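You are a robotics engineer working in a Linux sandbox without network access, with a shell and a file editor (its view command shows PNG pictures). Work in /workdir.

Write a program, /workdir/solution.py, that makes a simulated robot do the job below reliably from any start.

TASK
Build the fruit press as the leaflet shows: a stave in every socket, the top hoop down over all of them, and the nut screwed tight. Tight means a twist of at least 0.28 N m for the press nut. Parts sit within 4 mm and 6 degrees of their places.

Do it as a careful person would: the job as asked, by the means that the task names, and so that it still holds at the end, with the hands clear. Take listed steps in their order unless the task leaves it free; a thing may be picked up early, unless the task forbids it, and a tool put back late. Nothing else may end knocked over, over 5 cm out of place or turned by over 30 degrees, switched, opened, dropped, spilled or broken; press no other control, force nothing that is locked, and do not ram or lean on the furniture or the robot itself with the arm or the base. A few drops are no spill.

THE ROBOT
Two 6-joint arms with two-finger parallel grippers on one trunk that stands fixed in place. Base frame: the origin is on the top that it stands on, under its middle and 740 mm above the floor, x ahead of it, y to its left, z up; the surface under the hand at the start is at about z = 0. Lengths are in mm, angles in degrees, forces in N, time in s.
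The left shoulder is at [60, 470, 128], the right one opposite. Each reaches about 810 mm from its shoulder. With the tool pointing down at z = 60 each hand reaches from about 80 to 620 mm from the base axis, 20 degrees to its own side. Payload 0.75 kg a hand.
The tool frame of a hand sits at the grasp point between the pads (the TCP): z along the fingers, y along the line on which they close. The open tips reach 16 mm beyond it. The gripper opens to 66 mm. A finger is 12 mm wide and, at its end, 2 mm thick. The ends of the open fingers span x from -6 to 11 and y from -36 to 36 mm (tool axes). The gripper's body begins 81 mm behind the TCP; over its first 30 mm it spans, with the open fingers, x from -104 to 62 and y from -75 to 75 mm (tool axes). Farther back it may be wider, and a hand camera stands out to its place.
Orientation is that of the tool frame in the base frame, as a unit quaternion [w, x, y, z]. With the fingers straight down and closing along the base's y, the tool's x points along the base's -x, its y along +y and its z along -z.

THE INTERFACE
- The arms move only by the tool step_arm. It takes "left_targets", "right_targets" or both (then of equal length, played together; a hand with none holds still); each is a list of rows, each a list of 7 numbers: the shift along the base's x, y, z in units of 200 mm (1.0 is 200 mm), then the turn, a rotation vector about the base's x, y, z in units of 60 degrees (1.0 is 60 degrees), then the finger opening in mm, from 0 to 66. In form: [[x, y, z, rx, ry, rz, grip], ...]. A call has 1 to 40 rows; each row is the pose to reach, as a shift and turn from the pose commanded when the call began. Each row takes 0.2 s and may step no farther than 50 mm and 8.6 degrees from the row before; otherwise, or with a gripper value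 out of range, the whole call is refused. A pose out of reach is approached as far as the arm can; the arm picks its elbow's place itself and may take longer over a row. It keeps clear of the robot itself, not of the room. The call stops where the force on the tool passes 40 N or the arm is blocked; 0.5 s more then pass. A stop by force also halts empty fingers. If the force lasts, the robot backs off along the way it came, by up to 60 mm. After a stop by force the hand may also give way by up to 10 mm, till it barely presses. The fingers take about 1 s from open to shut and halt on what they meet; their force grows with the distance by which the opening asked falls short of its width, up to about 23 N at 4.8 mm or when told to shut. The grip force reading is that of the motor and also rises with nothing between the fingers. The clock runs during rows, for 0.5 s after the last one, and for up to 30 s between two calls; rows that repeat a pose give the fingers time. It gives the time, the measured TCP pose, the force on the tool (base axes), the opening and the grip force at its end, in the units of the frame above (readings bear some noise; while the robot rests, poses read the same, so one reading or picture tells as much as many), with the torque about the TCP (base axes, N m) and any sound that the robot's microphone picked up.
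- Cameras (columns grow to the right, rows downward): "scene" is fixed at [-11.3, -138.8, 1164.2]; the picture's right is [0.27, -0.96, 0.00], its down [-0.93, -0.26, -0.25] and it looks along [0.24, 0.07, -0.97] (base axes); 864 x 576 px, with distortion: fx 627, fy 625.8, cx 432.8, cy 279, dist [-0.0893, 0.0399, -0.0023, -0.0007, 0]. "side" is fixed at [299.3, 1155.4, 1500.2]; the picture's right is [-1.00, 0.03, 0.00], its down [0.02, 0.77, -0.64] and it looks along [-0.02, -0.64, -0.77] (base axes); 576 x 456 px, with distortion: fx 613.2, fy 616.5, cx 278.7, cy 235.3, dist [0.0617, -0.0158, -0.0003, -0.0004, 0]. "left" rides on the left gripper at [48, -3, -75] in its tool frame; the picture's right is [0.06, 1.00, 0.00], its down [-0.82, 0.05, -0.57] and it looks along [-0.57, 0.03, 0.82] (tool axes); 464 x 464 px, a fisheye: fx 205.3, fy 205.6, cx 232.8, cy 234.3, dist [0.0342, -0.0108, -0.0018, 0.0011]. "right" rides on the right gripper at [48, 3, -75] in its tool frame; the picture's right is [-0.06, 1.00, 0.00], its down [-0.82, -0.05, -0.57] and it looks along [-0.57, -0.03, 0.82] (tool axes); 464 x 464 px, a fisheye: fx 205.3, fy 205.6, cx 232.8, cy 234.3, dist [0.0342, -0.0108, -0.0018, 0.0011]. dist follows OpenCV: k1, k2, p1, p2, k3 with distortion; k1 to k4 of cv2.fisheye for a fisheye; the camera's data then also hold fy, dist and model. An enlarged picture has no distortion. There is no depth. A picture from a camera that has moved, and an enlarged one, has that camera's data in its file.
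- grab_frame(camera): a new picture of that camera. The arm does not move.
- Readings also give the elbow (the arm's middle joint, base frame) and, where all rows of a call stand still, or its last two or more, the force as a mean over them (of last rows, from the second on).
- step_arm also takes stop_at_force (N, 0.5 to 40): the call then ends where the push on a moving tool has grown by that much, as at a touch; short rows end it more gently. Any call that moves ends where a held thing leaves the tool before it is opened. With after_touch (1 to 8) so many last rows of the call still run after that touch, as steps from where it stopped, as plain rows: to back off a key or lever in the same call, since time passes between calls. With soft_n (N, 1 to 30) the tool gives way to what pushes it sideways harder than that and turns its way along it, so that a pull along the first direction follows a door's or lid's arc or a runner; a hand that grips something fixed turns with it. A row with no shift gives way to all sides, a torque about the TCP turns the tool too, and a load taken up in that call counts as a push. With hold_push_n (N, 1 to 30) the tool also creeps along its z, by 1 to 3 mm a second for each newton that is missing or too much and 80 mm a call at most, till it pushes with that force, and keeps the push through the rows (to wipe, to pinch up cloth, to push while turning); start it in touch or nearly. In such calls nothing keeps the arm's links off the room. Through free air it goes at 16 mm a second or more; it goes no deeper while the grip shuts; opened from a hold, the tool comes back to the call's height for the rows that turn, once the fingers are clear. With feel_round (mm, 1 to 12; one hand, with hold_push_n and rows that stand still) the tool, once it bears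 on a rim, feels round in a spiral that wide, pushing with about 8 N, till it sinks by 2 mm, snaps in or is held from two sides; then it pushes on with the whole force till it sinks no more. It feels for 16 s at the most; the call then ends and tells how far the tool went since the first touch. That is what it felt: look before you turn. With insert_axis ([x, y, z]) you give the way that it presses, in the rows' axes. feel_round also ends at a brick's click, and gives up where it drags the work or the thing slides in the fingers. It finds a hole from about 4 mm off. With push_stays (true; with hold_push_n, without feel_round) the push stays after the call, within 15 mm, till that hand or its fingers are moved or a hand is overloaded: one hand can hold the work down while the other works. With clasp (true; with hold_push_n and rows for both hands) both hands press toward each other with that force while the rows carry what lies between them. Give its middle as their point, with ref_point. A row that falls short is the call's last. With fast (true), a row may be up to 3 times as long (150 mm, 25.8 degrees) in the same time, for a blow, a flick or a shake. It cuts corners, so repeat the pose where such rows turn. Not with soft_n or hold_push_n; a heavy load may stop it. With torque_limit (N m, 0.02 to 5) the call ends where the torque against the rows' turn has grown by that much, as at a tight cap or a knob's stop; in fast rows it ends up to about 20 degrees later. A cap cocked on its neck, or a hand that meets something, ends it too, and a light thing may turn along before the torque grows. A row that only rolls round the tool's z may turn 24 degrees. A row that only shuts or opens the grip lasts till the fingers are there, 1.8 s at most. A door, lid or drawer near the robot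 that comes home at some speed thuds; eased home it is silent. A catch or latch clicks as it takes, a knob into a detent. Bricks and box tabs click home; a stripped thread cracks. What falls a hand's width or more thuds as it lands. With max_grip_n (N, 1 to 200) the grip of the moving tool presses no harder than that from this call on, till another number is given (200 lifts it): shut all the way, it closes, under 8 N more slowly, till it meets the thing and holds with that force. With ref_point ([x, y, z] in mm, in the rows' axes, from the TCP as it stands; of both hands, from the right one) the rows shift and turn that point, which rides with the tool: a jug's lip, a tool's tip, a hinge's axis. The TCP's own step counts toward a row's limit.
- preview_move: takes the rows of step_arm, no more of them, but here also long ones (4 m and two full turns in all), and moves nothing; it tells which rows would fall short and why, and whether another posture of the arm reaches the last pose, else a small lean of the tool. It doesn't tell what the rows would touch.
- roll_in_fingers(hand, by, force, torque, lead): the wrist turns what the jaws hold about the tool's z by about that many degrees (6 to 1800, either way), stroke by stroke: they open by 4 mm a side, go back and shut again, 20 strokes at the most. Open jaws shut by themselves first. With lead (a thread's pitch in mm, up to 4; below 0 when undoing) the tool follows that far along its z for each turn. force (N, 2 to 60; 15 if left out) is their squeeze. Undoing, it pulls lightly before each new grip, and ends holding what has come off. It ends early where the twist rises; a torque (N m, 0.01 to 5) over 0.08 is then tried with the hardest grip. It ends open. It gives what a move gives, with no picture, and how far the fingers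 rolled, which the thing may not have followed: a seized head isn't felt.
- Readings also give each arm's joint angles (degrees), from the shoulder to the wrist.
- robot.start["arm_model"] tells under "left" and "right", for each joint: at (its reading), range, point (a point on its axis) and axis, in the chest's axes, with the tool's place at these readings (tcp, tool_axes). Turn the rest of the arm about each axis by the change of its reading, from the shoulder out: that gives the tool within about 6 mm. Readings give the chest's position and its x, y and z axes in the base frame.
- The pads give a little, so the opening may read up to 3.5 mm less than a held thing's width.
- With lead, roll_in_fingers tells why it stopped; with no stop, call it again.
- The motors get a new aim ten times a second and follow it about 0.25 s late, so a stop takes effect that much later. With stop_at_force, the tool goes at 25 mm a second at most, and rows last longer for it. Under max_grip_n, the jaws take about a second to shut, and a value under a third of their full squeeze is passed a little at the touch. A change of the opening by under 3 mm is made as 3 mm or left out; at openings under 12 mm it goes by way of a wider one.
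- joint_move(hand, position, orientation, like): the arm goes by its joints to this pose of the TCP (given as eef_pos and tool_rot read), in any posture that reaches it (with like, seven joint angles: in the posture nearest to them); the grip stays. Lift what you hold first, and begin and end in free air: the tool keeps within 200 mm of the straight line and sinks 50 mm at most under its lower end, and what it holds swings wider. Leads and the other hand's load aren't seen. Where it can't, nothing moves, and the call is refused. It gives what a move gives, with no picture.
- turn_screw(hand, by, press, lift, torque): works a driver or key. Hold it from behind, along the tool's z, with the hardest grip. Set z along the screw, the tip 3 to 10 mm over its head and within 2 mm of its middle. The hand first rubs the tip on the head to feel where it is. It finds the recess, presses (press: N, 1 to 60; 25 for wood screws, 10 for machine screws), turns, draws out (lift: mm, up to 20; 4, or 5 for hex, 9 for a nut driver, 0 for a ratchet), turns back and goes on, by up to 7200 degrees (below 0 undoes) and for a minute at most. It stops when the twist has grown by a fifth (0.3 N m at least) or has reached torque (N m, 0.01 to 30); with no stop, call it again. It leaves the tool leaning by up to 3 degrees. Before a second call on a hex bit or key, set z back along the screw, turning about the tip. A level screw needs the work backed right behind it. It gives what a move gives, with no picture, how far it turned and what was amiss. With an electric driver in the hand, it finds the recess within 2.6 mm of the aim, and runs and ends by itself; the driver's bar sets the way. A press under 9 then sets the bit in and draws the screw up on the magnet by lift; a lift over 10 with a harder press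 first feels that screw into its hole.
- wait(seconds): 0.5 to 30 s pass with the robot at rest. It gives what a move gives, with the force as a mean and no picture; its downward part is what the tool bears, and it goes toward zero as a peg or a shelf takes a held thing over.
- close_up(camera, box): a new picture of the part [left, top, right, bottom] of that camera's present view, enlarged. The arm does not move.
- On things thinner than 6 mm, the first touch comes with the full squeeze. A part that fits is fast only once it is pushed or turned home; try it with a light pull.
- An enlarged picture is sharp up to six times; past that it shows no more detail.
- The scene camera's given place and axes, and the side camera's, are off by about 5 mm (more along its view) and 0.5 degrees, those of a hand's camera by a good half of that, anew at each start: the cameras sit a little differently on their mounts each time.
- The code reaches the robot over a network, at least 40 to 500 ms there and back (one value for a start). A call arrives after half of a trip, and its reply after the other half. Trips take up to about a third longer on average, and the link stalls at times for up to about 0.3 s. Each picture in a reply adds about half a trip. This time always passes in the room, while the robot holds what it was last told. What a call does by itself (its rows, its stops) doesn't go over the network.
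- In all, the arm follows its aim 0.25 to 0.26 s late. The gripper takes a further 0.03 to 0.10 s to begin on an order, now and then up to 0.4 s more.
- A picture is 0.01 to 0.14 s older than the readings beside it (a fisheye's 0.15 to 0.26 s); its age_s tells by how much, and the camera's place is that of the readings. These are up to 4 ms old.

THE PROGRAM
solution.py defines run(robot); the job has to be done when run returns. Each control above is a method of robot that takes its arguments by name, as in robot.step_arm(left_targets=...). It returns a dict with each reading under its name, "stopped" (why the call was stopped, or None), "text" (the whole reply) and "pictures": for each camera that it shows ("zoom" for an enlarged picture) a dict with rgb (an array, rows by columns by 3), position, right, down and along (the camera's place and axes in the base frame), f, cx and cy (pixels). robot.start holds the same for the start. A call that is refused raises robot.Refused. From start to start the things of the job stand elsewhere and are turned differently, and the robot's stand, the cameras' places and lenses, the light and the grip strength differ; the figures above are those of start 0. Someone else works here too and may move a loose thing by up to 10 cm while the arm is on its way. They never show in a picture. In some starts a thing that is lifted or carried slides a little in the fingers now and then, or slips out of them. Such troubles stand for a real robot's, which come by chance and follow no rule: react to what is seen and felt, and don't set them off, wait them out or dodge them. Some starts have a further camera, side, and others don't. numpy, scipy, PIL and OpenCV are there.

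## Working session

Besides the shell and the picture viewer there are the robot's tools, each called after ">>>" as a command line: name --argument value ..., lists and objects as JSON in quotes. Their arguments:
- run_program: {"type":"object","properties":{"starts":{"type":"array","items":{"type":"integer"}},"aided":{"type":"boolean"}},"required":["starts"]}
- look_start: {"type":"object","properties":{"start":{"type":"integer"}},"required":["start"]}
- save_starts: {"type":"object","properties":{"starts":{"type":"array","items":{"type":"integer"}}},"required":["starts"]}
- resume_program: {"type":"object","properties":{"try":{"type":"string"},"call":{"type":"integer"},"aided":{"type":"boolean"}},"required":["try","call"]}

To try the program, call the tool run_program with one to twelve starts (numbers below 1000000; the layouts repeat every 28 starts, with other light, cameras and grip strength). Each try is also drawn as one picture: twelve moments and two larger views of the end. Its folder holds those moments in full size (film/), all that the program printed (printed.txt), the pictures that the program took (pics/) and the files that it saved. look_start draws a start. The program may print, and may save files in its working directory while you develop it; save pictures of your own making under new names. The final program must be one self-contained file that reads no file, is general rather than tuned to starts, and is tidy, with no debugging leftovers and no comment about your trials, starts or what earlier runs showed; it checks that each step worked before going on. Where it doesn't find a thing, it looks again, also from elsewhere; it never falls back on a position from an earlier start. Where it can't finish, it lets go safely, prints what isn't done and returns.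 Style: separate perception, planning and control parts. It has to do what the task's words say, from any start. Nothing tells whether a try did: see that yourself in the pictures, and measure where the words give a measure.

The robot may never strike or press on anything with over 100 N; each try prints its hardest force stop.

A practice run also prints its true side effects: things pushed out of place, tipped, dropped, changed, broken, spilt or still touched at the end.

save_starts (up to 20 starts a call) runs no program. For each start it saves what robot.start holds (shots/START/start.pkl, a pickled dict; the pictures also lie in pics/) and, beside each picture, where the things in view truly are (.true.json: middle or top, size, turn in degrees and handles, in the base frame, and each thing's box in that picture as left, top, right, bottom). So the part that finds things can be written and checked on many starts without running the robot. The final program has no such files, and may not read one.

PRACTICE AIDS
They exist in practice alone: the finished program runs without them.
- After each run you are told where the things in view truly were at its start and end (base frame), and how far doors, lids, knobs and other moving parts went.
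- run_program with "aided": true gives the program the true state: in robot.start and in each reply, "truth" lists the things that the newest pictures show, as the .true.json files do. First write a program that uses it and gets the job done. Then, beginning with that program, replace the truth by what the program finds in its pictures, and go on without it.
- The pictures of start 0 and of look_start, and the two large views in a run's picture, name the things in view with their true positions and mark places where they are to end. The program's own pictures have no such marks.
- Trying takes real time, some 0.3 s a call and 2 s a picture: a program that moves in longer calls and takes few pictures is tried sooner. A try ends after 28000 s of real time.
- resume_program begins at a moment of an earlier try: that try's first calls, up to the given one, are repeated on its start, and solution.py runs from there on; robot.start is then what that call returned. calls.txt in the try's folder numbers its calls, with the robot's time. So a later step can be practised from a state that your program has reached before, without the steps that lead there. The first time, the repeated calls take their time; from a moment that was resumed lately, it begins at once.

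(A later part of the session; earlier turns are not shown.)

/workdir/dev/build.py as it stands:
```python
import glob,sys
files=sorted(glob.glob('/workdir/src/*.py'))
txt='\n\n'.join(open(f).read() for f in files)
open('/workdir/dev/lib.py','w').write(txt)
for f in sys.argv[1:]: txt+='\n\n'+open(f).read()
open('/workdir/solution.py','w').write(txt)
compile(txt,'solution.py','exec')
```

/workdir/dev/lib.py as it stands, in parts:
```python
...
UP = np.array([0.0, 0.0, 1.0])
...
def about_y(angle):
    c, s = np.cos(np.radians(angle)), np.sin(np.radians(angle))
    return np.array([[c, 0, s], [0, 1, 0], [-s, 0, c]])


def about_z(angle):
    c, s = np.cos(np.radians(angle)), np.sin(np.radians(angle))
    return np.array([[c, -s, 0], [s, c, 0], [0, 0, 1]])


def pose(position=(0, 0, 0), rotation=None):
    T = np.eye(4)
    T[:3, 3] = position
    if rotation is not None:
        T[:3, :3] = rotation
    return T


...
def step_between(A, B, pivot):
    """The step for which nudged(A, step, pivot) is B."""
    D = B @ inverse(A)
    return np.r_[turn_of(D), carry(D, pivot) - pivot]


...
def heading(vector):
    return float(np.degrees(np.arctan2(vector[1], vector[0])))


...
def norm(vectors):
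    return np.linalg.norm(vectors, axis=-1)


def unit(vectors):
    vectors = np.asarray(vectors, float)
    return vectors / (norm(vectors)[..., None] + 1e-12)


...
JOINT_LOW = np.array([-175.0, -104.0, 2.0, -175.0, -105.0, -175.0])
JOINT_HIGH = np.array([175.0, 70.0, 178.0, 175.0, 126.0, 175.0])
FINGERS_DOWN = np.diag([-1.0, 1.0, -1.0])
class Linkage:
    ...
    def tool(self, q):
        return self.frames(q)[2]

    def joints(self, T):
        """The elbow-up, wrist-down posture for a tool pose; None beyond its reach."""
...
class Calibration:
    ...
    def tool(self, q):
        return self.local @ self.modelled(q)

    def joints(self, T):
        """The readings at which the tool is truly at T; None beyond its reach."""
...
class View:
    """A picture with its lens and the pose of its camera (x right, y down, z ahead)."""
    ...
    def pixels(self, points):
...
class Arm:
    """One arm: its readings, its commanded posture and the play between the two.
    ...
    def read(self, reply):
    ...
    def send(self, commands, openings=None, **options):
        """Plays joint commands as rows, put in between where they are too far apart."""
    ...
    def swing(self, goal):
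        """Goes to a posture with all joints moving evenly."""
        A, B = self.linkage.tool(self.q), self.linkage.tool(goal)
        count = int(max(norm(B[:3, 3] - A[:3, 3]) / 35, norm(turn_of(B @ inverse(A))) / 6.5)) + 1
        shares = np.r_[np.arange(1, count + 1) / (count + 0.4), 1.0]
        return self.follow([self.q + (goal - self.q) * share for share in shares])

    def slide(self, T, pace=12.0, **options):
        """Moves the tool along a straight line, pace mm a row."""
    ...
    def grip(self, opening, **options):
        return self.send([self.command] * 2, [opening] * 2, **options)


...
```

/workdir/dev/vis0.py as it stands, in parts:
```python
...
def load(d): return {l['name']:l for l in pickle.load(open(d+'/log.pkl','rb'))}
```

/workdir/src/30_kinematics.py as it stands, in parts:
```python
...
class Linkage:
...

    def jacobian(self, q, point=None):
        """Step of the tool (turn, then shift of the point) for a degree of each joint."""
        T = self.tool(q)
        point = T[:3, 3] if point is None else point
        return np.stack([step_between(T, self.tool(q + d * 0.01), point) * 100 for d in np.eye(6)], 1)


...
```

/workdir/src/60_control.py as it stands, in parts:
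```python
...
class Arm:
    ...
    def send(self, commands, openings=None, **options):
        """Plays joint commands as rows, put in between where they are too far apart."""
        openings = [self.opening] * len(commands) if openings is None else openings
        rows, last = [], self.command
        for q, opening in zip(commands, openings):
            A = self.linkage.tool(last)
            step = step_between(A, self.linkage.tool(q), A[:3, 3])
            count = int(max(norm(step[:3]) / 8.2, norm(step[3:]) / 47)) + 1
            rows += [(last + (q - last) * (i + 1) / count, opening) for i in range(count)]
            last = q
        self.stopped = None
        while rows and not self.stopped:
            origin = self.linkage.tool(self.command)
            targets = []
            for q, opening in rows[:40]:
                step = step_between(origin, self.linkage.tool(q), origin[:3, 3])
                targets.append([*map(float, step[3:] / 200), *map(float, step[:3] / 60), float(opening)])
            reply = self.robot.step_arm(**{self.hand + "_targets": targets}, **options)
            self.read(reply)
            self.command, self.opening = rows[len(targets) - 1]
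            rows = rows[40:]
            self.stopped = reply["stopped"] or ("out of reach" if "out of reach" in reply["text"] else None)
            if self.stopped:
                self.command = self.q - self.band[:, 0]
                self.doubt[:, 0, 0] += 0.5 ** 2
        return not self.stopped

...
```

View /workdir/v/a.png

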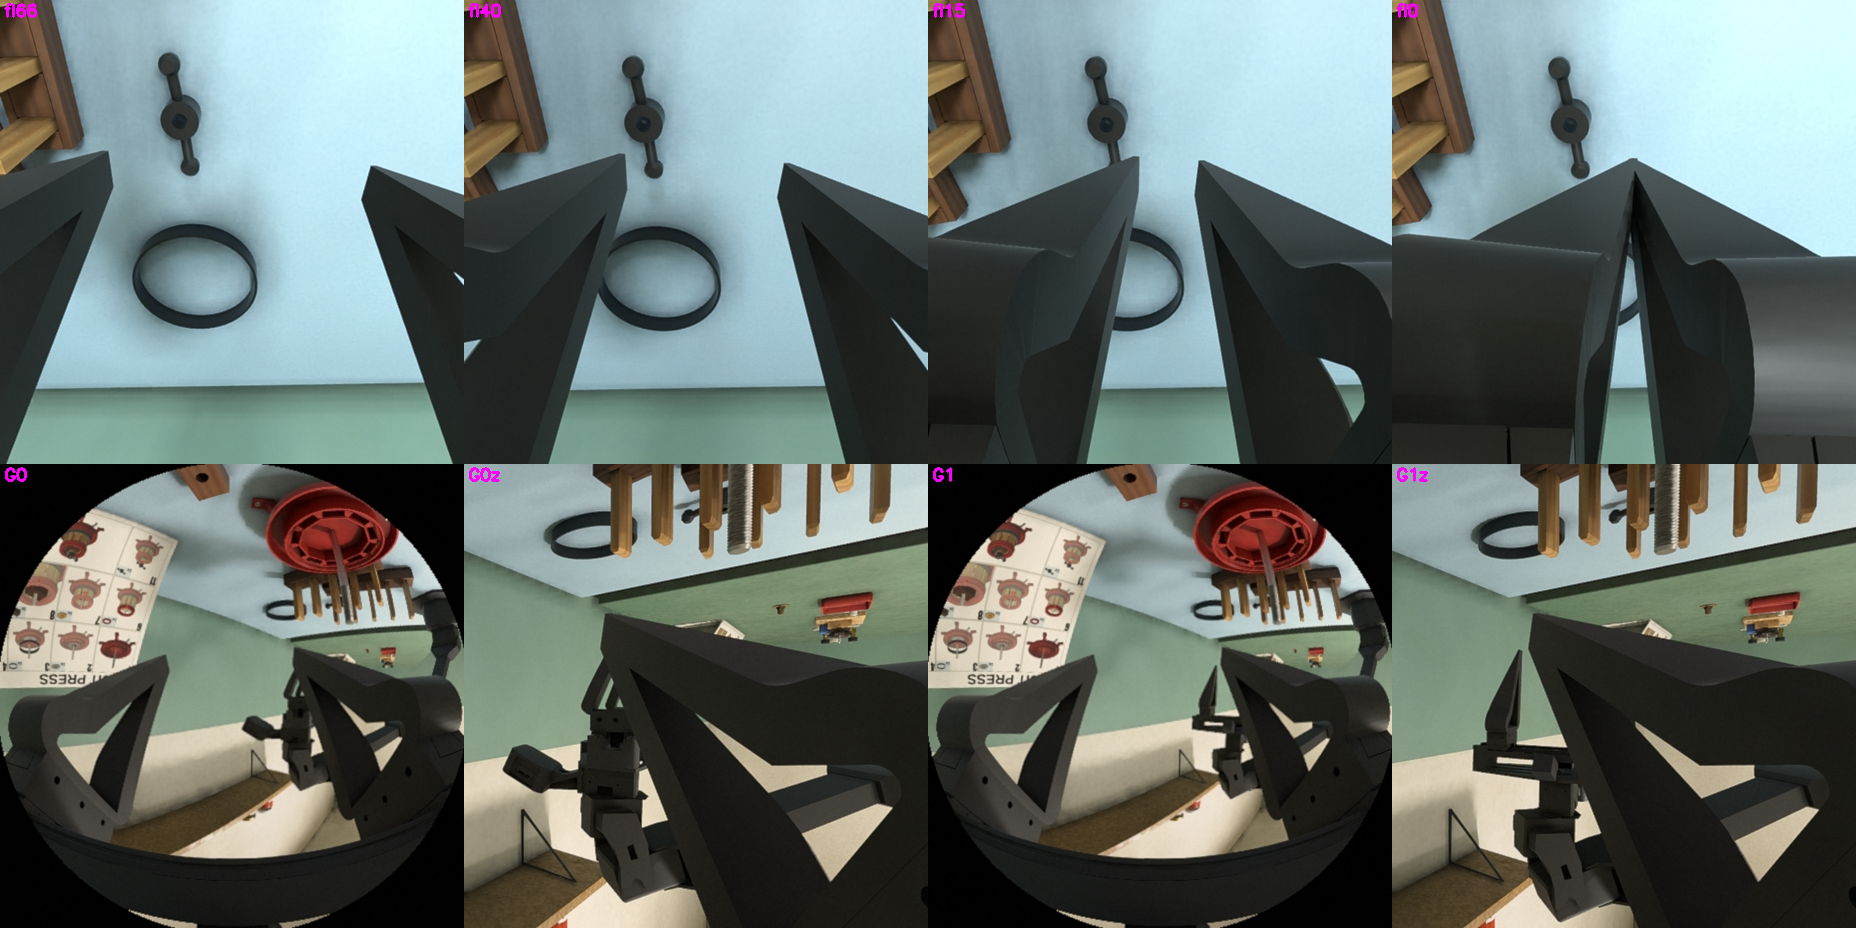

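```bash
cd /workdir && cat dev/sheet.py dev/vis0.py && cat runs/007_start0/printed.txt | tail -30 && cat shots/0/pics/*scene*.true.json | head -80
```

```text
import sys,pickle,numpy as np,cv2
def sheet(ims,names=None,cols=4,out='/workdir/v/a.png',h=464):
    ims=[cv2.resize(m,(int(m.shape[1]*h/m.shape[0]),h),interpolation=cv2.INTER_AREA if m.shape[0]>h else cv2.INTER_CUBIC) for m in ims]
    w=max(m.shape[1] for m in ims); cols=min(cols,len(ims)); rows=(len(ims)+cols-1)//cols
    W=np.zeros((rows*h,cols*w,3),np.uint8)
    for i,m in enumerate(ims):
        m=np.ascontiguousarray(m)
        if names: cv2.putText(m,str(names[i]),(4,16),0,.55,(255,0,255),2)
        W[i//cols*h:i//cols*h+h,i%cols*w:i%cols*w+m.shape[1]]=m
    cv2.imwrite(out,W[...,::-1])
if __name__=='__main__':
    L=pickle.load(open(sys.argv[1]+'/log.pkl','rb')); D={l['name']:l for l in L}; n=sys.argv[4:]
    sheet([D[k]['pic']['rgb'] for k in n],n,cols=int(sys.argv[2]),h=int(sys.argv[3]))
import numpy as np, cv2, pickle
from scipy.spatial.transform import Rotation as Rot
from scipy.optimize import least_squares
class View:
    def __init__(s,p):
        s.rgb=p['rgb']; M=np.array([p['right'],p['down'],p['along']],float); u,_,vt=np.linalg.svd(M); s.R=u@vt
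        s.C=np.array(p['position'],float); s.f=np.array([p['f'],p.get('fy',p['f'])]); s.c=np.array([p['cx'],p['cy']]); s.model=p.get('model'); s.dist=p.get('dist')
    def pix(s,c):
        if s.model=='fisheye':
            r=np.hypot(c[...,0],c[...,1])+1e-9; t=np.arctan2(r,c[...,2]); k=s.dist; t2=t*t
            xy=c[...,:2]*(t*(1+t2*(k[0]+t2*(k[1]+t2*(k[2]+t2*k[3]))))/r)[...,None]
        else:
            xy=c[...,:2]/np.maximum(c[...,2:],1e-3)
            if s.model=='radial':
                k1,k2,p1,p2,k3=s.dist; x,y=xy[...,0],xy[...,1]; r2=x*x+y*y; g=1+r2*(k1+r2*(k2+r2*k3))
                xy=np.stack([x*g+2*p1*x*y+p2*(r2+2*x*x),y*g+p1*(r2+2*y*y)+2*p2*x*y],-1)
        return xy*s.f+s.c
    def proj(s,X): return s.pix((np.asarray(X,float)-s.C)@s.R.T)
    def ray(s,u):
        xy=(np.asarray(u,float)-s.c)/s.f; assert s.model is None
        d=np.concatenate([xy,np.ones(xy.shape[:-1]+(1,))],-1)@s.R; return d/np.linalg.norm(d,axis=-1,keepdims=True)
    def onz(s,u,z):
        d=s.ray(u); return s.C+d*((z-s.C[2])/d[...,2])[...,None]
def tri(vs,us):
    A=np.zeros((3,3));b=np.zeros(3)
    for v,u in zip(vs,us):
        d=v.ray(u);P=np.eye(3)-np.outer(d,d);A+=P;b+=P@v.C
    return np.linalg.solve(A,b)
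def load(d): return {l['name']:l for l in pickle.load(open(d+'/log.pkl','rb'))}
again t 21.0 err [ 0.23  0.11 -0.22 -1.05  0.43 -2.29] c [-0.12  0.66  0.79 -0.13 -0.44 -0.05] d [0.13 1.11 0.29 0.32 0.17 0.15] 
again t 22.5 err [ 0.07 -0.04  0.1   0.04  0.98  0.43] c [-0.12  0.61  0.82 -0.13 -0.41 -0.05] d [0.12 1.07 0.31 0.32 0.15 0.15] 
nudge t 23.8 err [-0.05  0.08 -0.09 -0.07  0.05  0.94] c [-0.08  0.61  0.76 -0.13 -0.33 -0.05] d [0.14 1.08 0.35 0.32 0.2  0.15] 
again t 25.2 err [ 0.37 -0.5  -0.15  1.38  0.68 -1.61] c [-0.15  0.61  0.85  0.2  -0.45 -0.05] d [0.12 1.08 0.32 0.12 0.15 0.15] 
swing t 27.2 err [ 0.2  -0.26  0.08  0.39 -0.65 -0.87] c [-0.35  0.78  0.71  0.56 -0.46 -0.29] d [0.1  1.06 0.3  0.17 0.15 0.12] 
down t 28.5 err [ 0.42  0.14  0.24 -0.21  0.17 -2.13] c [-0.41  0.99  0.52  0.71 -0.26 -0.48] d [0.15 1.23 0.45 0.19 0.32 0.28] 
again t 30.0 err [-0.17  0.14 -0.15  0.37  1.18 -0.05] c [-0.3   0.89  0.7   0.54 -0.35 -0.31] d [0.09 1.17 0.36 0.16 0.27 0.2 ] 
again t 31.3 err [ 0.1  -0.09  0.28  0.83  1.12  1.  ] c [-0.29  0.86  0.65  0.64 -0.26 -0.43] d [0.1  1.19 0.33 0.12 0.2  0.11] 
nudge t 32.7 err [ 0.14 -0.    0.26 -0.1   0.3   0.23] c [-0.33  0.89  0.57  0.72 -0.17 -0.43] d [0.08 1.18 0.37 0.17 0.25 0.11] 
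again t 34.1 err [-0.1   0.3  -0.16 -0.29 -0.16 -0.92] c [-0.25  0.92  0.59  0.55 -0.19 -0.27] d [0.07 1.2  0.36 0.12 0.25 0.1 ] 
swing t 37.2 err [-0.99  0.2   0.11 -0.4  -1.17  6.36] c [ 0.06  0.42  0.33 -0.13 -0.09 -0.03] d [0.1  1.15 0.39 0.19 0.26 0.1 ] 
down t 38.8 err [-0.04  0.09 -0.35 -1.67 -0.07 -1.54] c [ 0.03  0.36  0.61 -0.27 -0.28  0.13] d [0.1  1.2  0.35 0.21 0.23 0.24] 
again t 40.2 err [ 0.39  0.21  0.09 -0.43  0.24 -1.81] c [-0.01  0.49  0.5  -0.23 -0.13  0.07] d [0.13 1.12 0.26 0.21 0.14 0.21] 
again t 41.6 err [-0.22 -0.04  0.31 -0.6  -0.06  2.57] c [-0.06  0.37  0.46 -0.19 -0.07  0.07] d [0.16 1.04 0.28 0.24 0.18 0.21] 
nudge t 43.1 err [ 0.    0.24 -0.1  -1.15 -0.47  0.18] c [-0.06  0.4   0.4  -0.29  0.02  0.12] d [0.16 1.02 0.31 0.19 0.21 0.17] 
again t 44.5 err [-0.15 -0.14 -0.02  0.53  0.13  0.99] c [-0.06  0.33  0.42 -0.28 -0.02  0.12] d [0.16 0.98 0.3  0.18 0.2  0.17] 
swing t 46.5 err [ 0.16 -0.4   0.09  1.35  0.19 -2.73] c [-0.17  0.37  0.84 -0.28 -0.5  -0.07] d [0.15 0.98 0.35 0.18 0.26 0.15] 
down t 47.9 err [ 0.08 -0.13  0.12  1.16  0.3  -0.35] c [-0.16  0.4   0.83 -0.12 -0.51 -0.12] d [0.13 1.01 0.36 0.2  0.25 0.19] 
again t 49.2 err [ 0.03 -0.24  0.09  0.73 -0.11 -0.21] c [-0.19  0.4   0.83  0.03 -0.51 -0.12] d [0.1  1.01 0.36 0.22 0.25 0.19] 
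again t 50.6 err [-0.04  0.09  0.08  0.3   0.21  1.36] c [-0.16  0.4   0.72 -0.02 -0.39 -0.12] d [0.08 1.01 0.29 0.22 0.18 0.19] 
nudge t 52.0 err [ 0.14 -0.43  0.08  2.75  0.63  0.77] c [-0.16  0.43  0.63  0.21 -0.35 -0.12] d [0.08 1.02 0.35 0.12 0.2  0.19] 
again t 53.3 err [ 0.08 -0.06  0.08 -0.15  0.01 -1.46] c [-0.2   0.45  0.71  0.26 -0.43 -0.12] d [0.07 1.02 0.31 0.16 0.17 0.19] 
66.1
39.9
15.0
0.0
66.1
39.9
15.0
0.0
{"time_s": 0.0, "things": [{"name": "strainer disc", "centre": [209.0, -312.0, 8.0], "size": [92.0, 92.0, 15.0], "yaw": 72.0, "tilt": 0, "foot_top_z": [0.0, 15.0], "box": [534, 324, 583, 374]}, {"name": "lower hoop", "centre": [566.0, 356.0, 10.0], "size": [137.0, 137.0, 20.0], "yaw": -77.0, "tilt": 0, "foot_top_z": [0.0, 20.0], "box": [250, 65, 317, 129]}, {"name": "top hoop", "centre": [383.0, -408.0, 10.0], "size": [140.0, 140.0, 19.0], "yaw": 129.0, "tilt": 0, "foot_top_z": [0.0, 19.0], "box": [590, 239, 665, 311]}, {"name": "oak stave", "centre": [266.0, 167.0, 61.0], "size": [10.0, 28.0, 110.0], "yaw": 6.0, "tilt": 0, "foot_top_z": [6.0, 116.0], "box": [306, 232, 330, 255]}, {"name": "oak stave", "centre": [311.0, 171.0, 61.0], "size": [10.0, 28.0, 110.0], "yaw": 6.0, "tilt": 0, "foot_top_z": [6.0, 116.0], "box": [311, 208, 336, 232]}, {"name": "oak stave", "centre": [356.0, 176.0, 61.0], "size": [10.0, 28.0, 110.0], "yaw": 6.0, "tilt": 0, "foot_top_z": [6.0, 116.0], "box": [317, 186, 340, 210]}, {"name": "oak stave", "centre": [401.0, 180.0, 61.0], "size": [10.0, 28.0, 110.0], "yaw": 6.0, "tilt": 0, "foot_top_z": [6.0, 116.0], "box": [323, 163, 345, 189]}, {"name": "oak stave", "centre": [446.0, 185.0, 61.0], "size": [10.0, 28.0, 110.0], "yaw": 6.0, "tilt": 0, "foot_top_z": [6.0, 116.0], "box": [328, 141, 350, 168]}, {"name": "oak stave", "centre":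 [197.0, 261.0, 61.0], "size": [10.0, 28.0, 110.0], "yaw": -3.0, "tilt": 0, "foot_top_z": [6.0, 116.0], "box": [243, 254, 272, 276]}, {"name": "oak stave", "centre": [242.0, 258.0, 61.0], "size": [10.0, 28.0, 110.0], "yaw": -3.0, "tilt": 0, "foot_top_z": [6.0, 116.0], "box": [253, 231, 281, 255]}, {"name": "oak stave", "centre": [287.0, 256.0, 61.0], "size": [10.0, 28.0, 110.0], "yaw": -3.0, "tilt": 0, "foot_top_z": [6.0, 116.0], "box": [262, 208, 290, 234]}, {"name": "oak stave", "centre": [331.0, 254.0, 61.0], "size": [10.0, 28.0, 110.0], "yaw": -3.0, "tilt": 0, "foot_top_z": [6.0, 116.0], "box": [272, 187, 298, 213]}, {"name": "oak stave", "centre": [376.0, 251.0, 61.0], "size": [10.0, 28.0, 110.0], "yaw": -3.0, "tilt": 0, "foot_top_z": [6.0, 116.0], "box": [281, 165, 307, 192]}, {"name": "press plate", "centre": [133.0, -102.0, 13.0], "size": [90.0, 90.0, 25.0], "yaw": 142.0, "tilt": 0, "foot_top_z": [0.0, 25.0], "box": [415, 332, 464, 382]}, {"name": "press block", "centre": [136.0, 21.0, 20.0], "size": [68.0, 40.0, 39.0], "yaw": -13.0, "tilt": 0, "foot_top_z": [0.0, 39.0], "box": [356, 314, 394, 359]}, {"name": "press block", "centre": [462.0, -159.0, 20.0], "size": [68.0, 40.0, 39.0], "yaw": -115.0, "tilt": 0, "foot_top_z": [0.0, 39.0], "box": [492, 181, 534, 223]}]}
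```

```bash
cd /workdir && python3 dev/sheet.py runs/007_start0 4 464 nut0z nut1z washer0z washer1z lower0z lower1z stave0z stave1z && cp v/a.png v/b.png && python3 dev/sheet.py runs/007_start0 4 464 strainer0z strainer1z top0z top1z plate0z plate1z block0z block1z
```

```text
(no output)
```

View /workdir/v/b.png

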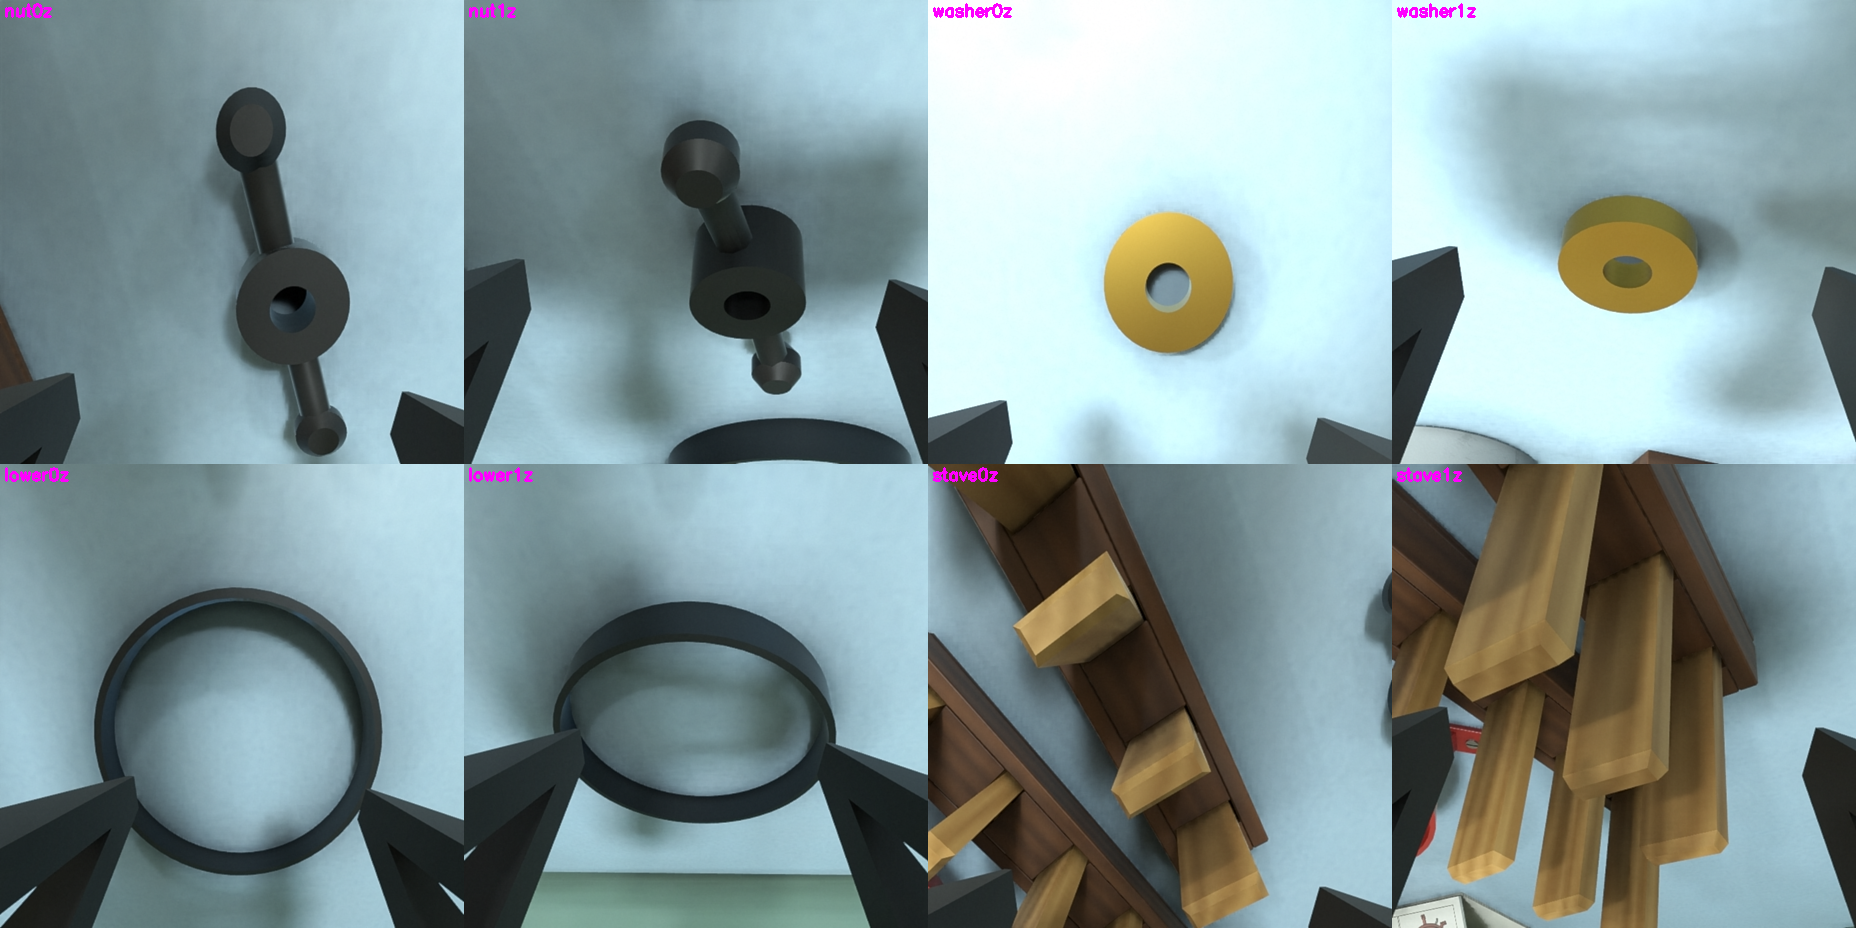

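View /workdir/v/a.png

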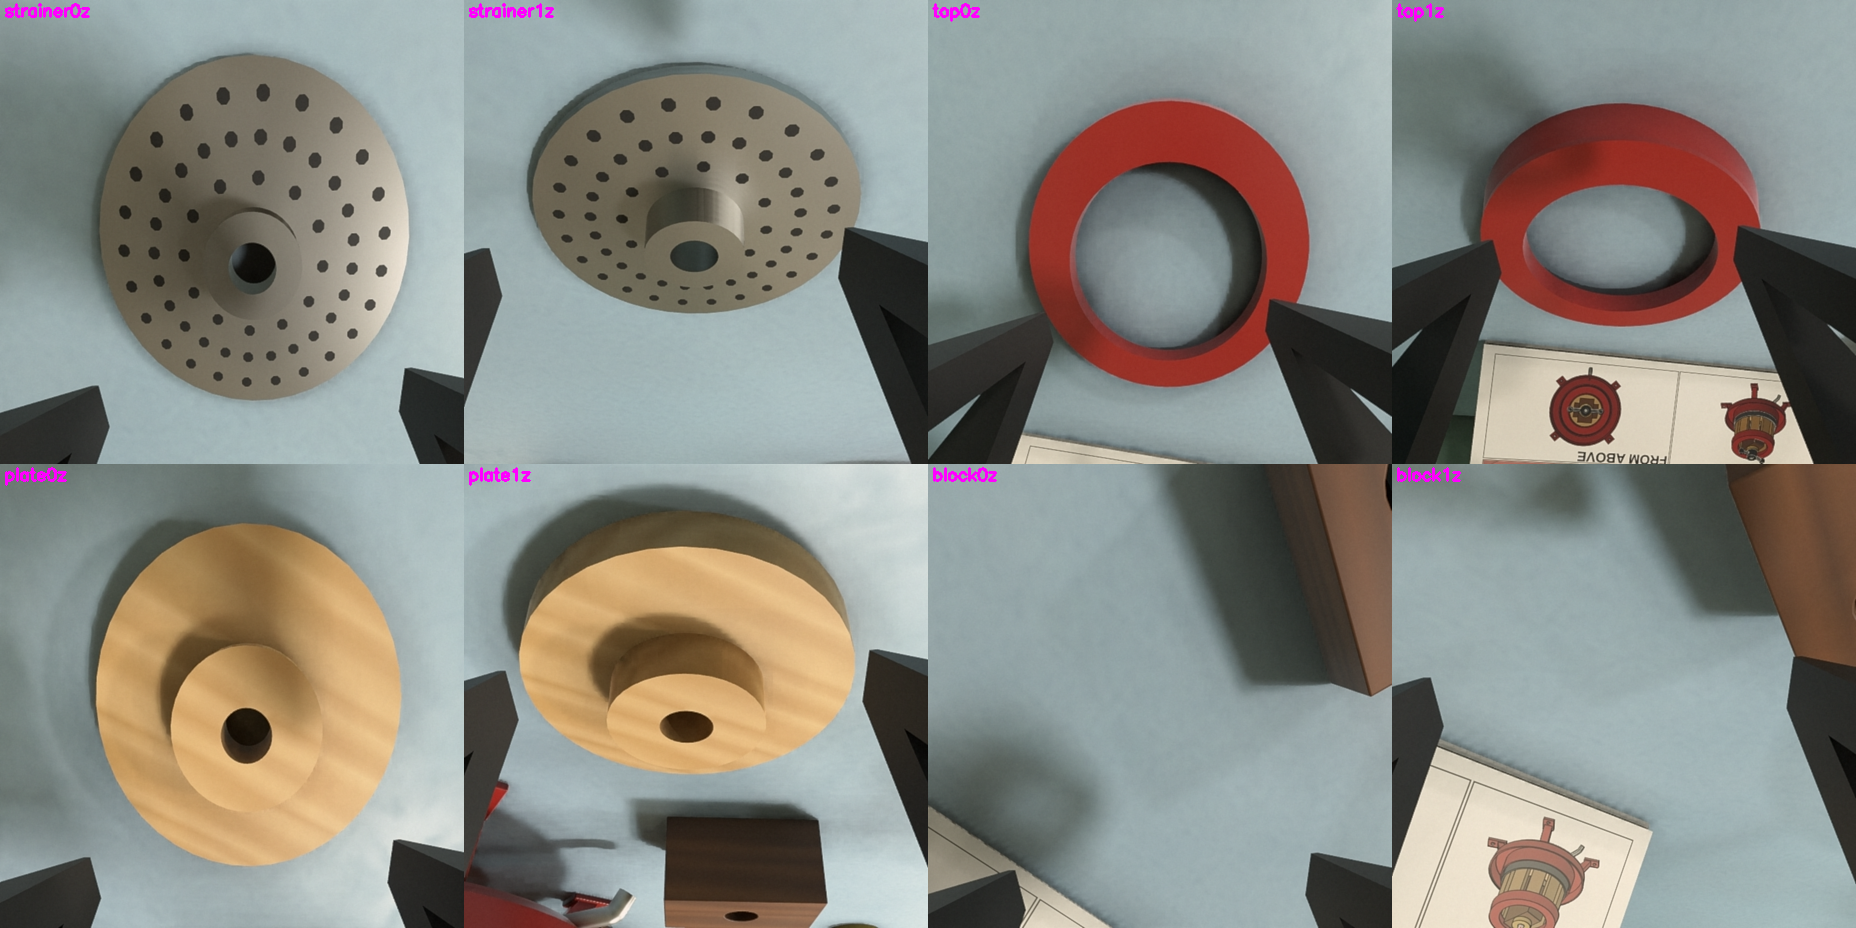

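```bash
cd /workdir && python3 -c "
import pickle
L=pickle.load(open('runs/005_start0/log.pkl','rb'))
for l in L: print(l['name'],l['cam'] if 'cam' in l else '',list(l.keys()), l['pic']['rgb'].shape)
" | head -40
```

```text
base_scene scene ['name', 'cam', 'pic', 'read', 'arms'] (576, 864, 3)
grip_a scene ['name', 'cam', 'pic', 'read', 'arms'] (576, 864, 3)
grip_b scene ['name', 'cam', 'pic', 'read', 'arms'] (576, 864, 3)
base_side side ['name', 'cam', 'pic', 'read', 'arms'] (454, 576, 3)
L0 left ['name', 'cam', 'pic', 'read', 'arms'] (464, 464, 3)
L0z left ['name', 'cam', 'pic', 'read', 'arms'] (464, 464, 3)
L0zz left ['name', 'cam', 'pic', 'read', 'arms'] (464, 464, 3)
L1 left ['name', 'cam', 'pic', 'read', 'arms'] (464, 464, 3)
L1z left ['name', 'cam', 'pic', 'read', 'arms'] (464, 464, 3)
L1zz left ['name', 'cam', 'pic', 'read', 'arms'] (464, 464, 3)
L2 left ['name', 'cam', 'pic', 'read', 'arms'] (464, 464, 3)
L2z left ['name', 'cam', 'pic', 'read', 'arms'] (464, 464, 3)
L2zz left ['name', 'cam', 'pic', 'read', 'arms'] (464, 464, 3)
L3 left ['name', 'cam', 'pic', 'read', 'arms'] (464, 464, 3)
L3z left ['name', 'cam', 'pic', 'read', 'arms'] (464, 464, 3)
L3zz left ['name', 'cam', 'pic', 'read', 'arms'] (464, 464, 3)
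L4 left ['name', 'cam', 'pic', 'read', 'arms'] (464, 464, 3)
L4z left ['name', 'cam', 'pic', 'read', 'arms'] (464, 464, 3)
L4zz left ['name', 'cam', 'pic', 'read', 'arms'] (464, 464, 3)
R5 right ['name', 'cam', 'pic', 'read', 'arms'] (464, 464, 3)
R5z right ['name', 'cam', 'pic', 'read', 'arms'] (464, 464, 3)
R5zz right ['name', 'cam', 'pic', 'read', 'arms'] (464, 464, 3)
R6 right ['name', 'cam', 'pic', 'read', 'arms'] (464, 464, 3)
R6z right ['name', 'cam', 'pic', 'read', 'arms'] (464, 464, 3)
R6zz right ['name', 'cam', 'pic', 'read', 'arms'] (464, 464, 3)
R7 right ['name', 'cam', 'pic', 'read', 'arms'] (464, 464, 3)
R7z right ['name', 'cam', 'pic', 'read', 'arms'] (464, 464, 3)
R7zz right ['name', 'cam', 'pic', 'read', 'arms'] (464, 464, 3)
```

```bash
cd /workdir && python3 dev/sheet.py runs/005_start0 2 576 grip_a grip_b
```

```text
(no output)
```

View /workdir/v/a.png

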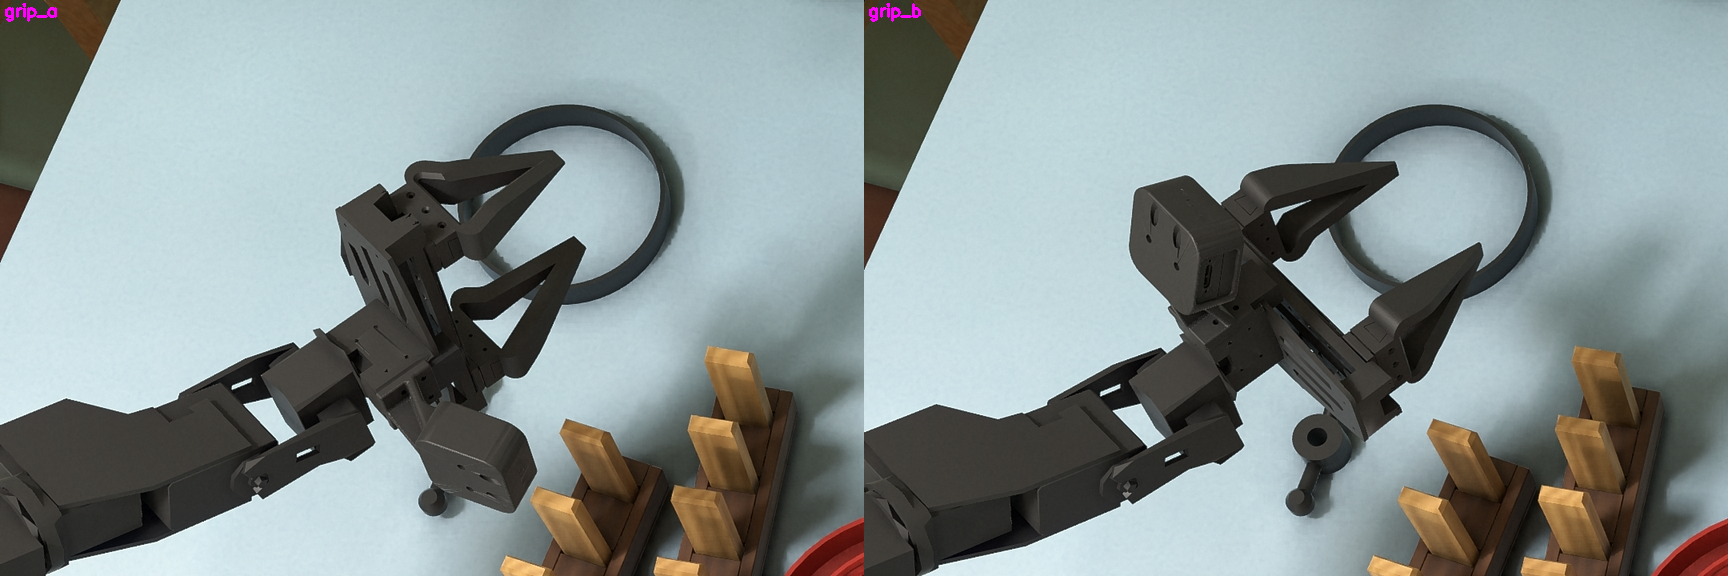

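```bash
cd /workdir && cat > dev/helpers.py <<'EOF'
import pickle
np.set_printoptions(precision=2,suppress=True,linewidth=200)
LOG=[]
def snap(robot,cam,name,box=None,arms=()):
    r=robot.close_up(camera=cam,box=box) if box else robot.grab_frame(camera=cam)
    p=r['pictures']['zoom' if box else cam]
    LOG.append(dict(name=name,cam=cam,pic=p,arms={a.hand:(a.q,a.width,a.calibration.given_mount) for a in arms})); return p
def boxat(p,X,w,h=None):
    w=np.array([w,h or w]); v=View(p); u=np.clip(v.pixels(X),w,v.size-w); return [int(u[0]-w[0]),int(u[1]-w[1]),int(u[0]+w[0]),int(u[1]+w[1])]
def ori(A,p,tilt=0,roll=0):
    return pose(p,about_z(heading(np.array(p)-A.linkage.shoulder))@about_y(-tilt)@about_z(roll)@FINGERS_DOWN)
EOF
cat > dev/t2.py <<'EOF'
def run(robot):
    L=Arm(robot,'left'); R=Arm(robot,'right'); S=robot.start['pictures']; arms=(L,R)
    D=[]
    def rec(A,tag): D.append((tag,A.reply['clock'],A.command.copy(),A.q.copy(),A.force.copy(),A.torque.copy()))
    def wait(A,s): A.read(robot.wait(seconds=s)); rec(A,'wait')
    def jm(A,T):
        x,y,z,w=Rotation.from_matrix(T[:3,:3]).as_quat()
        r=robot.joint_move(hand=A.hand,position=[float(v) for v in T[:3,3]],orientation=[float(w),float(x),float(y),float(z)],like=A.reply[A.hand+'_joint angles']); A.read(r); A.command=A.linkage.joints(T); print(r['text'][:200].replace('\n',' | '),A.q-A.command)
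    rec(L,'start'); wait(L,1); wait(L,5)
    jm(L,ori(L,[330,300,300],10)); rec(L,'jm'); wait(L,.5); wait(L,1); wait(L,2)
    rng=np.random.default_rng(1)
    for i in range(26):
        while True:
            a=np.radians(rng.uniform(-65,10)); r=rng.uniform(250,600)
            T=ori(L,[60+r*np.cos(a),470+r*np.sin(a),rng.uniform(225,280)],rng.uniform(5,40),rng.uniform(-100,100)); q=L.linkage.joints(T)
            if q is not None and (q>JOINT_LOW+[5,5,15,5,5,5]).all() and (q<JOINT_HIGH-5).all() and q[4]>25: break
        q[3]+=rng.uniform(-15,15)
        L.send([q,q]); rec(L,'big'); wait(L,.5)
        if i%5==0: wait(L,1); wait(L,2); wait(L,4)
        for k in range(2):
            L.send([L.command+rng.choice([-1,1],6)*[1.5,2.8,1.5,1.5,1.5,1.5]]*2); rec(L,'mid')
    q=L.linkage.joints(ori(L,[330,60,260],20,30)); L.send([q,q]); rec(L,'big'); wait(L,1)
    for i in range(70):
        st=rng.normal(0,1,6)*[.2,.8,.35,.3,.3,.3]-.15*(L.command-q)
        L.send([L.command+st]*1); rec(L,'small')
        if i%7==0: wait(L,.5)
    pickle.dump(D,open('servo.pkl','wb'))
    cam=View(S['scene']).eye; p=np.array([400,170,380.]); d=unit(p-cam); z=unit(np.cross(d,UP)); z*=-np.sign(z[1])
    for k,(roll,g) in enumerate([(0,66),(90,66),(90,12)]):
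        x=np.cross(d,z); Rm=np.stack([x,d,z],1)@about_z(roll)
        if abs(L.linkage.joints(pose(p,Rm))[5])>150: Rm=Rm@about_z(180)
        T=pose(p+60*z,Rm); q=L.linkage.joints(T); print(q); L.swing(q); L.grip(g); L.grip(g); L.slide(L.calibration.tool(q)); L.slide(L.calibration.tool(q))
        snap(robot,'scene','S%d'%k,boxat(S['scene'],p-20*z,108,72),arms)
    pickle.dump(LOG,open('log.pkl','wb'))
EOF
python3 dev/build.py dev/helpers.py dev/t2.py
```

```text
(no output)
```

>>> run_program --starts '[0]'

```text
start 0: the program crashed; ended at 47 s after 22 calls; force stops 0; side effects: none; picture: runs/008_start0/film.png
truly, at the start (base frame, mm): strainer disc middle [209.0, -312.0, 8.0], turned 72.0 degrees; lower hoop middle [566.0, 356.0, 10.0], turned -77.0 degrees; top hoop middle [383.0, -408.0, 10.0], turned 129.0 degrees; oak stave middle [266.0, 167.0, 61.0], turned 6.0 degrees; oak stave middle [311.0, 171.0, 61.0], turned 6.0 degrees; oak stave middle [356.0, 176.0, 61.0], turned 6.0 degrees; oak stave middle [401.0, 180.0, 61.0], turned 6.0 degrees; oak stave middle [446.0, 185.0, 61.0], turned 6.0 degrees; oak stave middle [197.0, 261.0, 61.0], turned -3.0 degrees; oak stave middle [242.0, 258.0, 61.0], turned -3.0 degrees; oak stave middle [287.0, 256.0, 61.0], turned -3.0 degrees; oak stave middle [331.0, 254.0, 61.0], turned -3.0 degrees; oak stave middle [376.0, 251.0, 61.0], turned -3.0 degrees; press plate middle [133.0, -102.0, 13.0], turned 142.0 degrees; press block middle [136.0, 21.0, 20.0], turned -13.0 degrees; press block middle [462.0, -159.0, 20.0], turned -115.0 degrees
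truly, at the end (base frame, mm): strainer disc middle [209.0, -312.0, 8.0], turned 72.0 degrees; lower hoop middle [566.0, 356.0, 10.0], turned -77.0 degrees; top hoop middle [383.0, -408.0, 10.0], turned 129.0 degrees; oak stave middle [266.0, 167.0, 61.0], turned 6.0 degrees; oak stave middle [311.0, 171.0, 61.0], turned 6.0 degrees; oak stave middle [356.0, 176.0, 61.0], turned 6.0 degrees; oak stave middle [401.0, 180.0, 61.0], turned 6.0 degrees; oak stave middle [446.0, 185.0, 61.0], turned 6.0 degrees; oak stave middle [197.0, 261.0, 61.0], turned -3.0 degrees; oak stave middle [242.0, 258.0, 61.0], turned -3.0 degrees; oak stave middle [287.0, 256.0, 61.0], turned -3.0 degrees; oak stave middle [331.0, 254.0, 61.0], turned -3.0 degrees; oak stave middle [376.0, 251.0, 61.0], turned -3.0 degrees; press plate middle [133.0, -102.0, 13.0], turned 142.0 degrees; press block middle [136.0, 21.0, 20.0], turned -13.0 degrees; press block middle [462.0, -159.0, 20.0], turned -115.0 degrees
clock: 9.2 | left_eef_pos: [333.3, 299.0, 290.9] | left_tool_rot: [0.066, 0.273, 0.959, -0.019] | left_contact_force: [10.6, -6.1, 8.0] | left_ft_torque: [0.1, 0.39, -0.01] | left_grip_width: 66.1 | left_grasp_fo [ 0.11  1.74 -0.18  0.09  0.63 -0.3 ]
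Traceback (most recent call last):
  File "solution.py", line 678, in run
    L.send([q,q]); rec(L,'big'); wait(L,.5)
    ~~~~~~^^^^^^^
  File "solution.py", line 587, in send
    reply = self.robot.step_arm(**{self.hand + "_targets": targets}, **options)
Refused: row 1 steps farther than a row can; nothing moved
```

```bash
cd /workdir && python3 - <<'EOF'
s=open('src/60_control.py').read()
old=s[s.index("            A = self.linkage.tool(last)\n"):s.index("            last = q\n        self.stopped = None")]
new='''            rows += [(between, opening) for between in self.linkage.rows_between(last, q)]
'''
s=s.replace(old,new); open('src/60_control.py','w').write(s)
s=open('src/30_kinematics.py').read()
s=s.replace('''    def jacobian(self, q, point=None):''','''    def rows_between(self, start, goal):
        """Evenly spaced postures up to the goal, near enough to each other to be rows."""
        for count in itertools.count(1):
            postures = np.linspace(start, goal, count + 1)
            tools = [self.tool(q) for q in postures]
            steps = np.array([step_between(A, B, A[:3, 3]) for A, B in zip(tools, tools[1:])])
            if norm(steps[:, :3]).max() < 8.4 and norm(steps[:, 3:]).max() < 48:
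                return postures[1:]

    def jacobian(self, q, point=None):''')
open('src/30_kinematics.py','w').write(s)
EOF
python3 dev/build.py dev/helpers.py dev/t2.py
```

```text
(no output)
```

>>> run_program --starts '[0]'

```text
start 0: the program ran to its end; ended at 397 s after 228 calls; force stops 0; side effects: none; picture: runs/009_start0/film.png
truly, at the start (base frame, mm): strainer disc middle [209.0, -312.0, 8.0], turned 72.0 degrees; lower hoop middle [566.0, 356.0, 10.0], turned -77.0 degrees; top hoop middle [383.0, -408.0, 10.0], turned 129.0 degrees; oak stave middle [266.0, 167.0, 61.0], turned 6.0 degrees; oak stave middle [311.0, 171.0, 61.0], turned 6.0 degrees; oak stave middle [356.0, 176.0, 61.0], turned 6.0 degrees; oak stave middle [401.0, 180.0, 61.0], turned 6.0 degrees; oak stave middle [446.0, 185.0, 61.0], turned 6.0 degrees; oak stave middle [197.0, 261.0, 61.0], turned -3.0 degrees; oak stave middle [242.0, 258.0, 61.0], turned -3.0 degrees; oak stave middle [287.0, 256.0, 61.0], turned -3.0 degrees; oak stave middle [331.0, 254.0, 61.0], turned -3.0 degrees; oak stave middle [376.0, 251.0, 61.0], turned -3.0 degrees; press plate middle [133.0, -102.0, 13.0], turned 142.0 degrees; press block middle [136.0, 21.0, 20.0], turned -13.0 degrees; press block middle [462.0, -159.0, 20.0], turned -115.0 degrees
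truly, at the end (base frame, mm): strainer disc middle [209.0, -312.0, 8.0], turned 72.0 degrees; lower hoop middle [566.0, 356.0, 10.0], turned -77.0 degrees; top hoop middle [383.0, -408.0, 10.0], turned 129.0 degrees; oak stave middle [266.0, 167.0, 61.0], turned 6.0 degrees; oak stave middle [311.0, 171.0, 61.0], turned 6.0 degrees; oak stave middle [356.0, 176.0, 61.0], turned 6.0 degrees; oak stave middle [401.0, 180.0, 61.0], turned 6.0 degrees; oak stave middle [446.0, 185.0, 61.0], turned 6.0 degrees; oak stave middle [197.0, 261.0, 61.0], turned -3.0 degrees; oak stave middle [242.0, 258.0, 61.0], turned -3.0 degrees; oak stave middle [287.0, 256.0, 61.0], turned -3.0 degrees; oak stave middle [331.0, 254.0, 61.0], turned -3.0 degrees; oak stave middle [376.0, 251.0, 61.0], turned -3.0 degrees; press plate middle [133.0, -102.0, 13.0], turned 142.0 degrees; press block middle [136.0, 21.0, 20.0], turned -13.0 degrees; press block middle [462.0, -159.0, 20.0], turned -115.0 degrees
clock: 9.2 | left_eef_pos: [333.5, 299.2, 290.2] | left_tool_rot: [0.066, 0.271, 0.96, -0.019] | left_contact_force: [11.6, -6.6, 8.2] | left_ft_torque: [0.21, 0.33, 0.02] | left_grip_width: 66.1 | left_grasp_for [ 0.2   1.73 -0.03  0.02  0.48 -0.49]
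[ -36.31   -7.05  107.27 -120.44   19.58   65.21]
[ -36.31   -7.05  107.27 -120.44   19.58  155.21]
[ -36.31   -7.05  107.27 -120.44   19.58  155.21]
```

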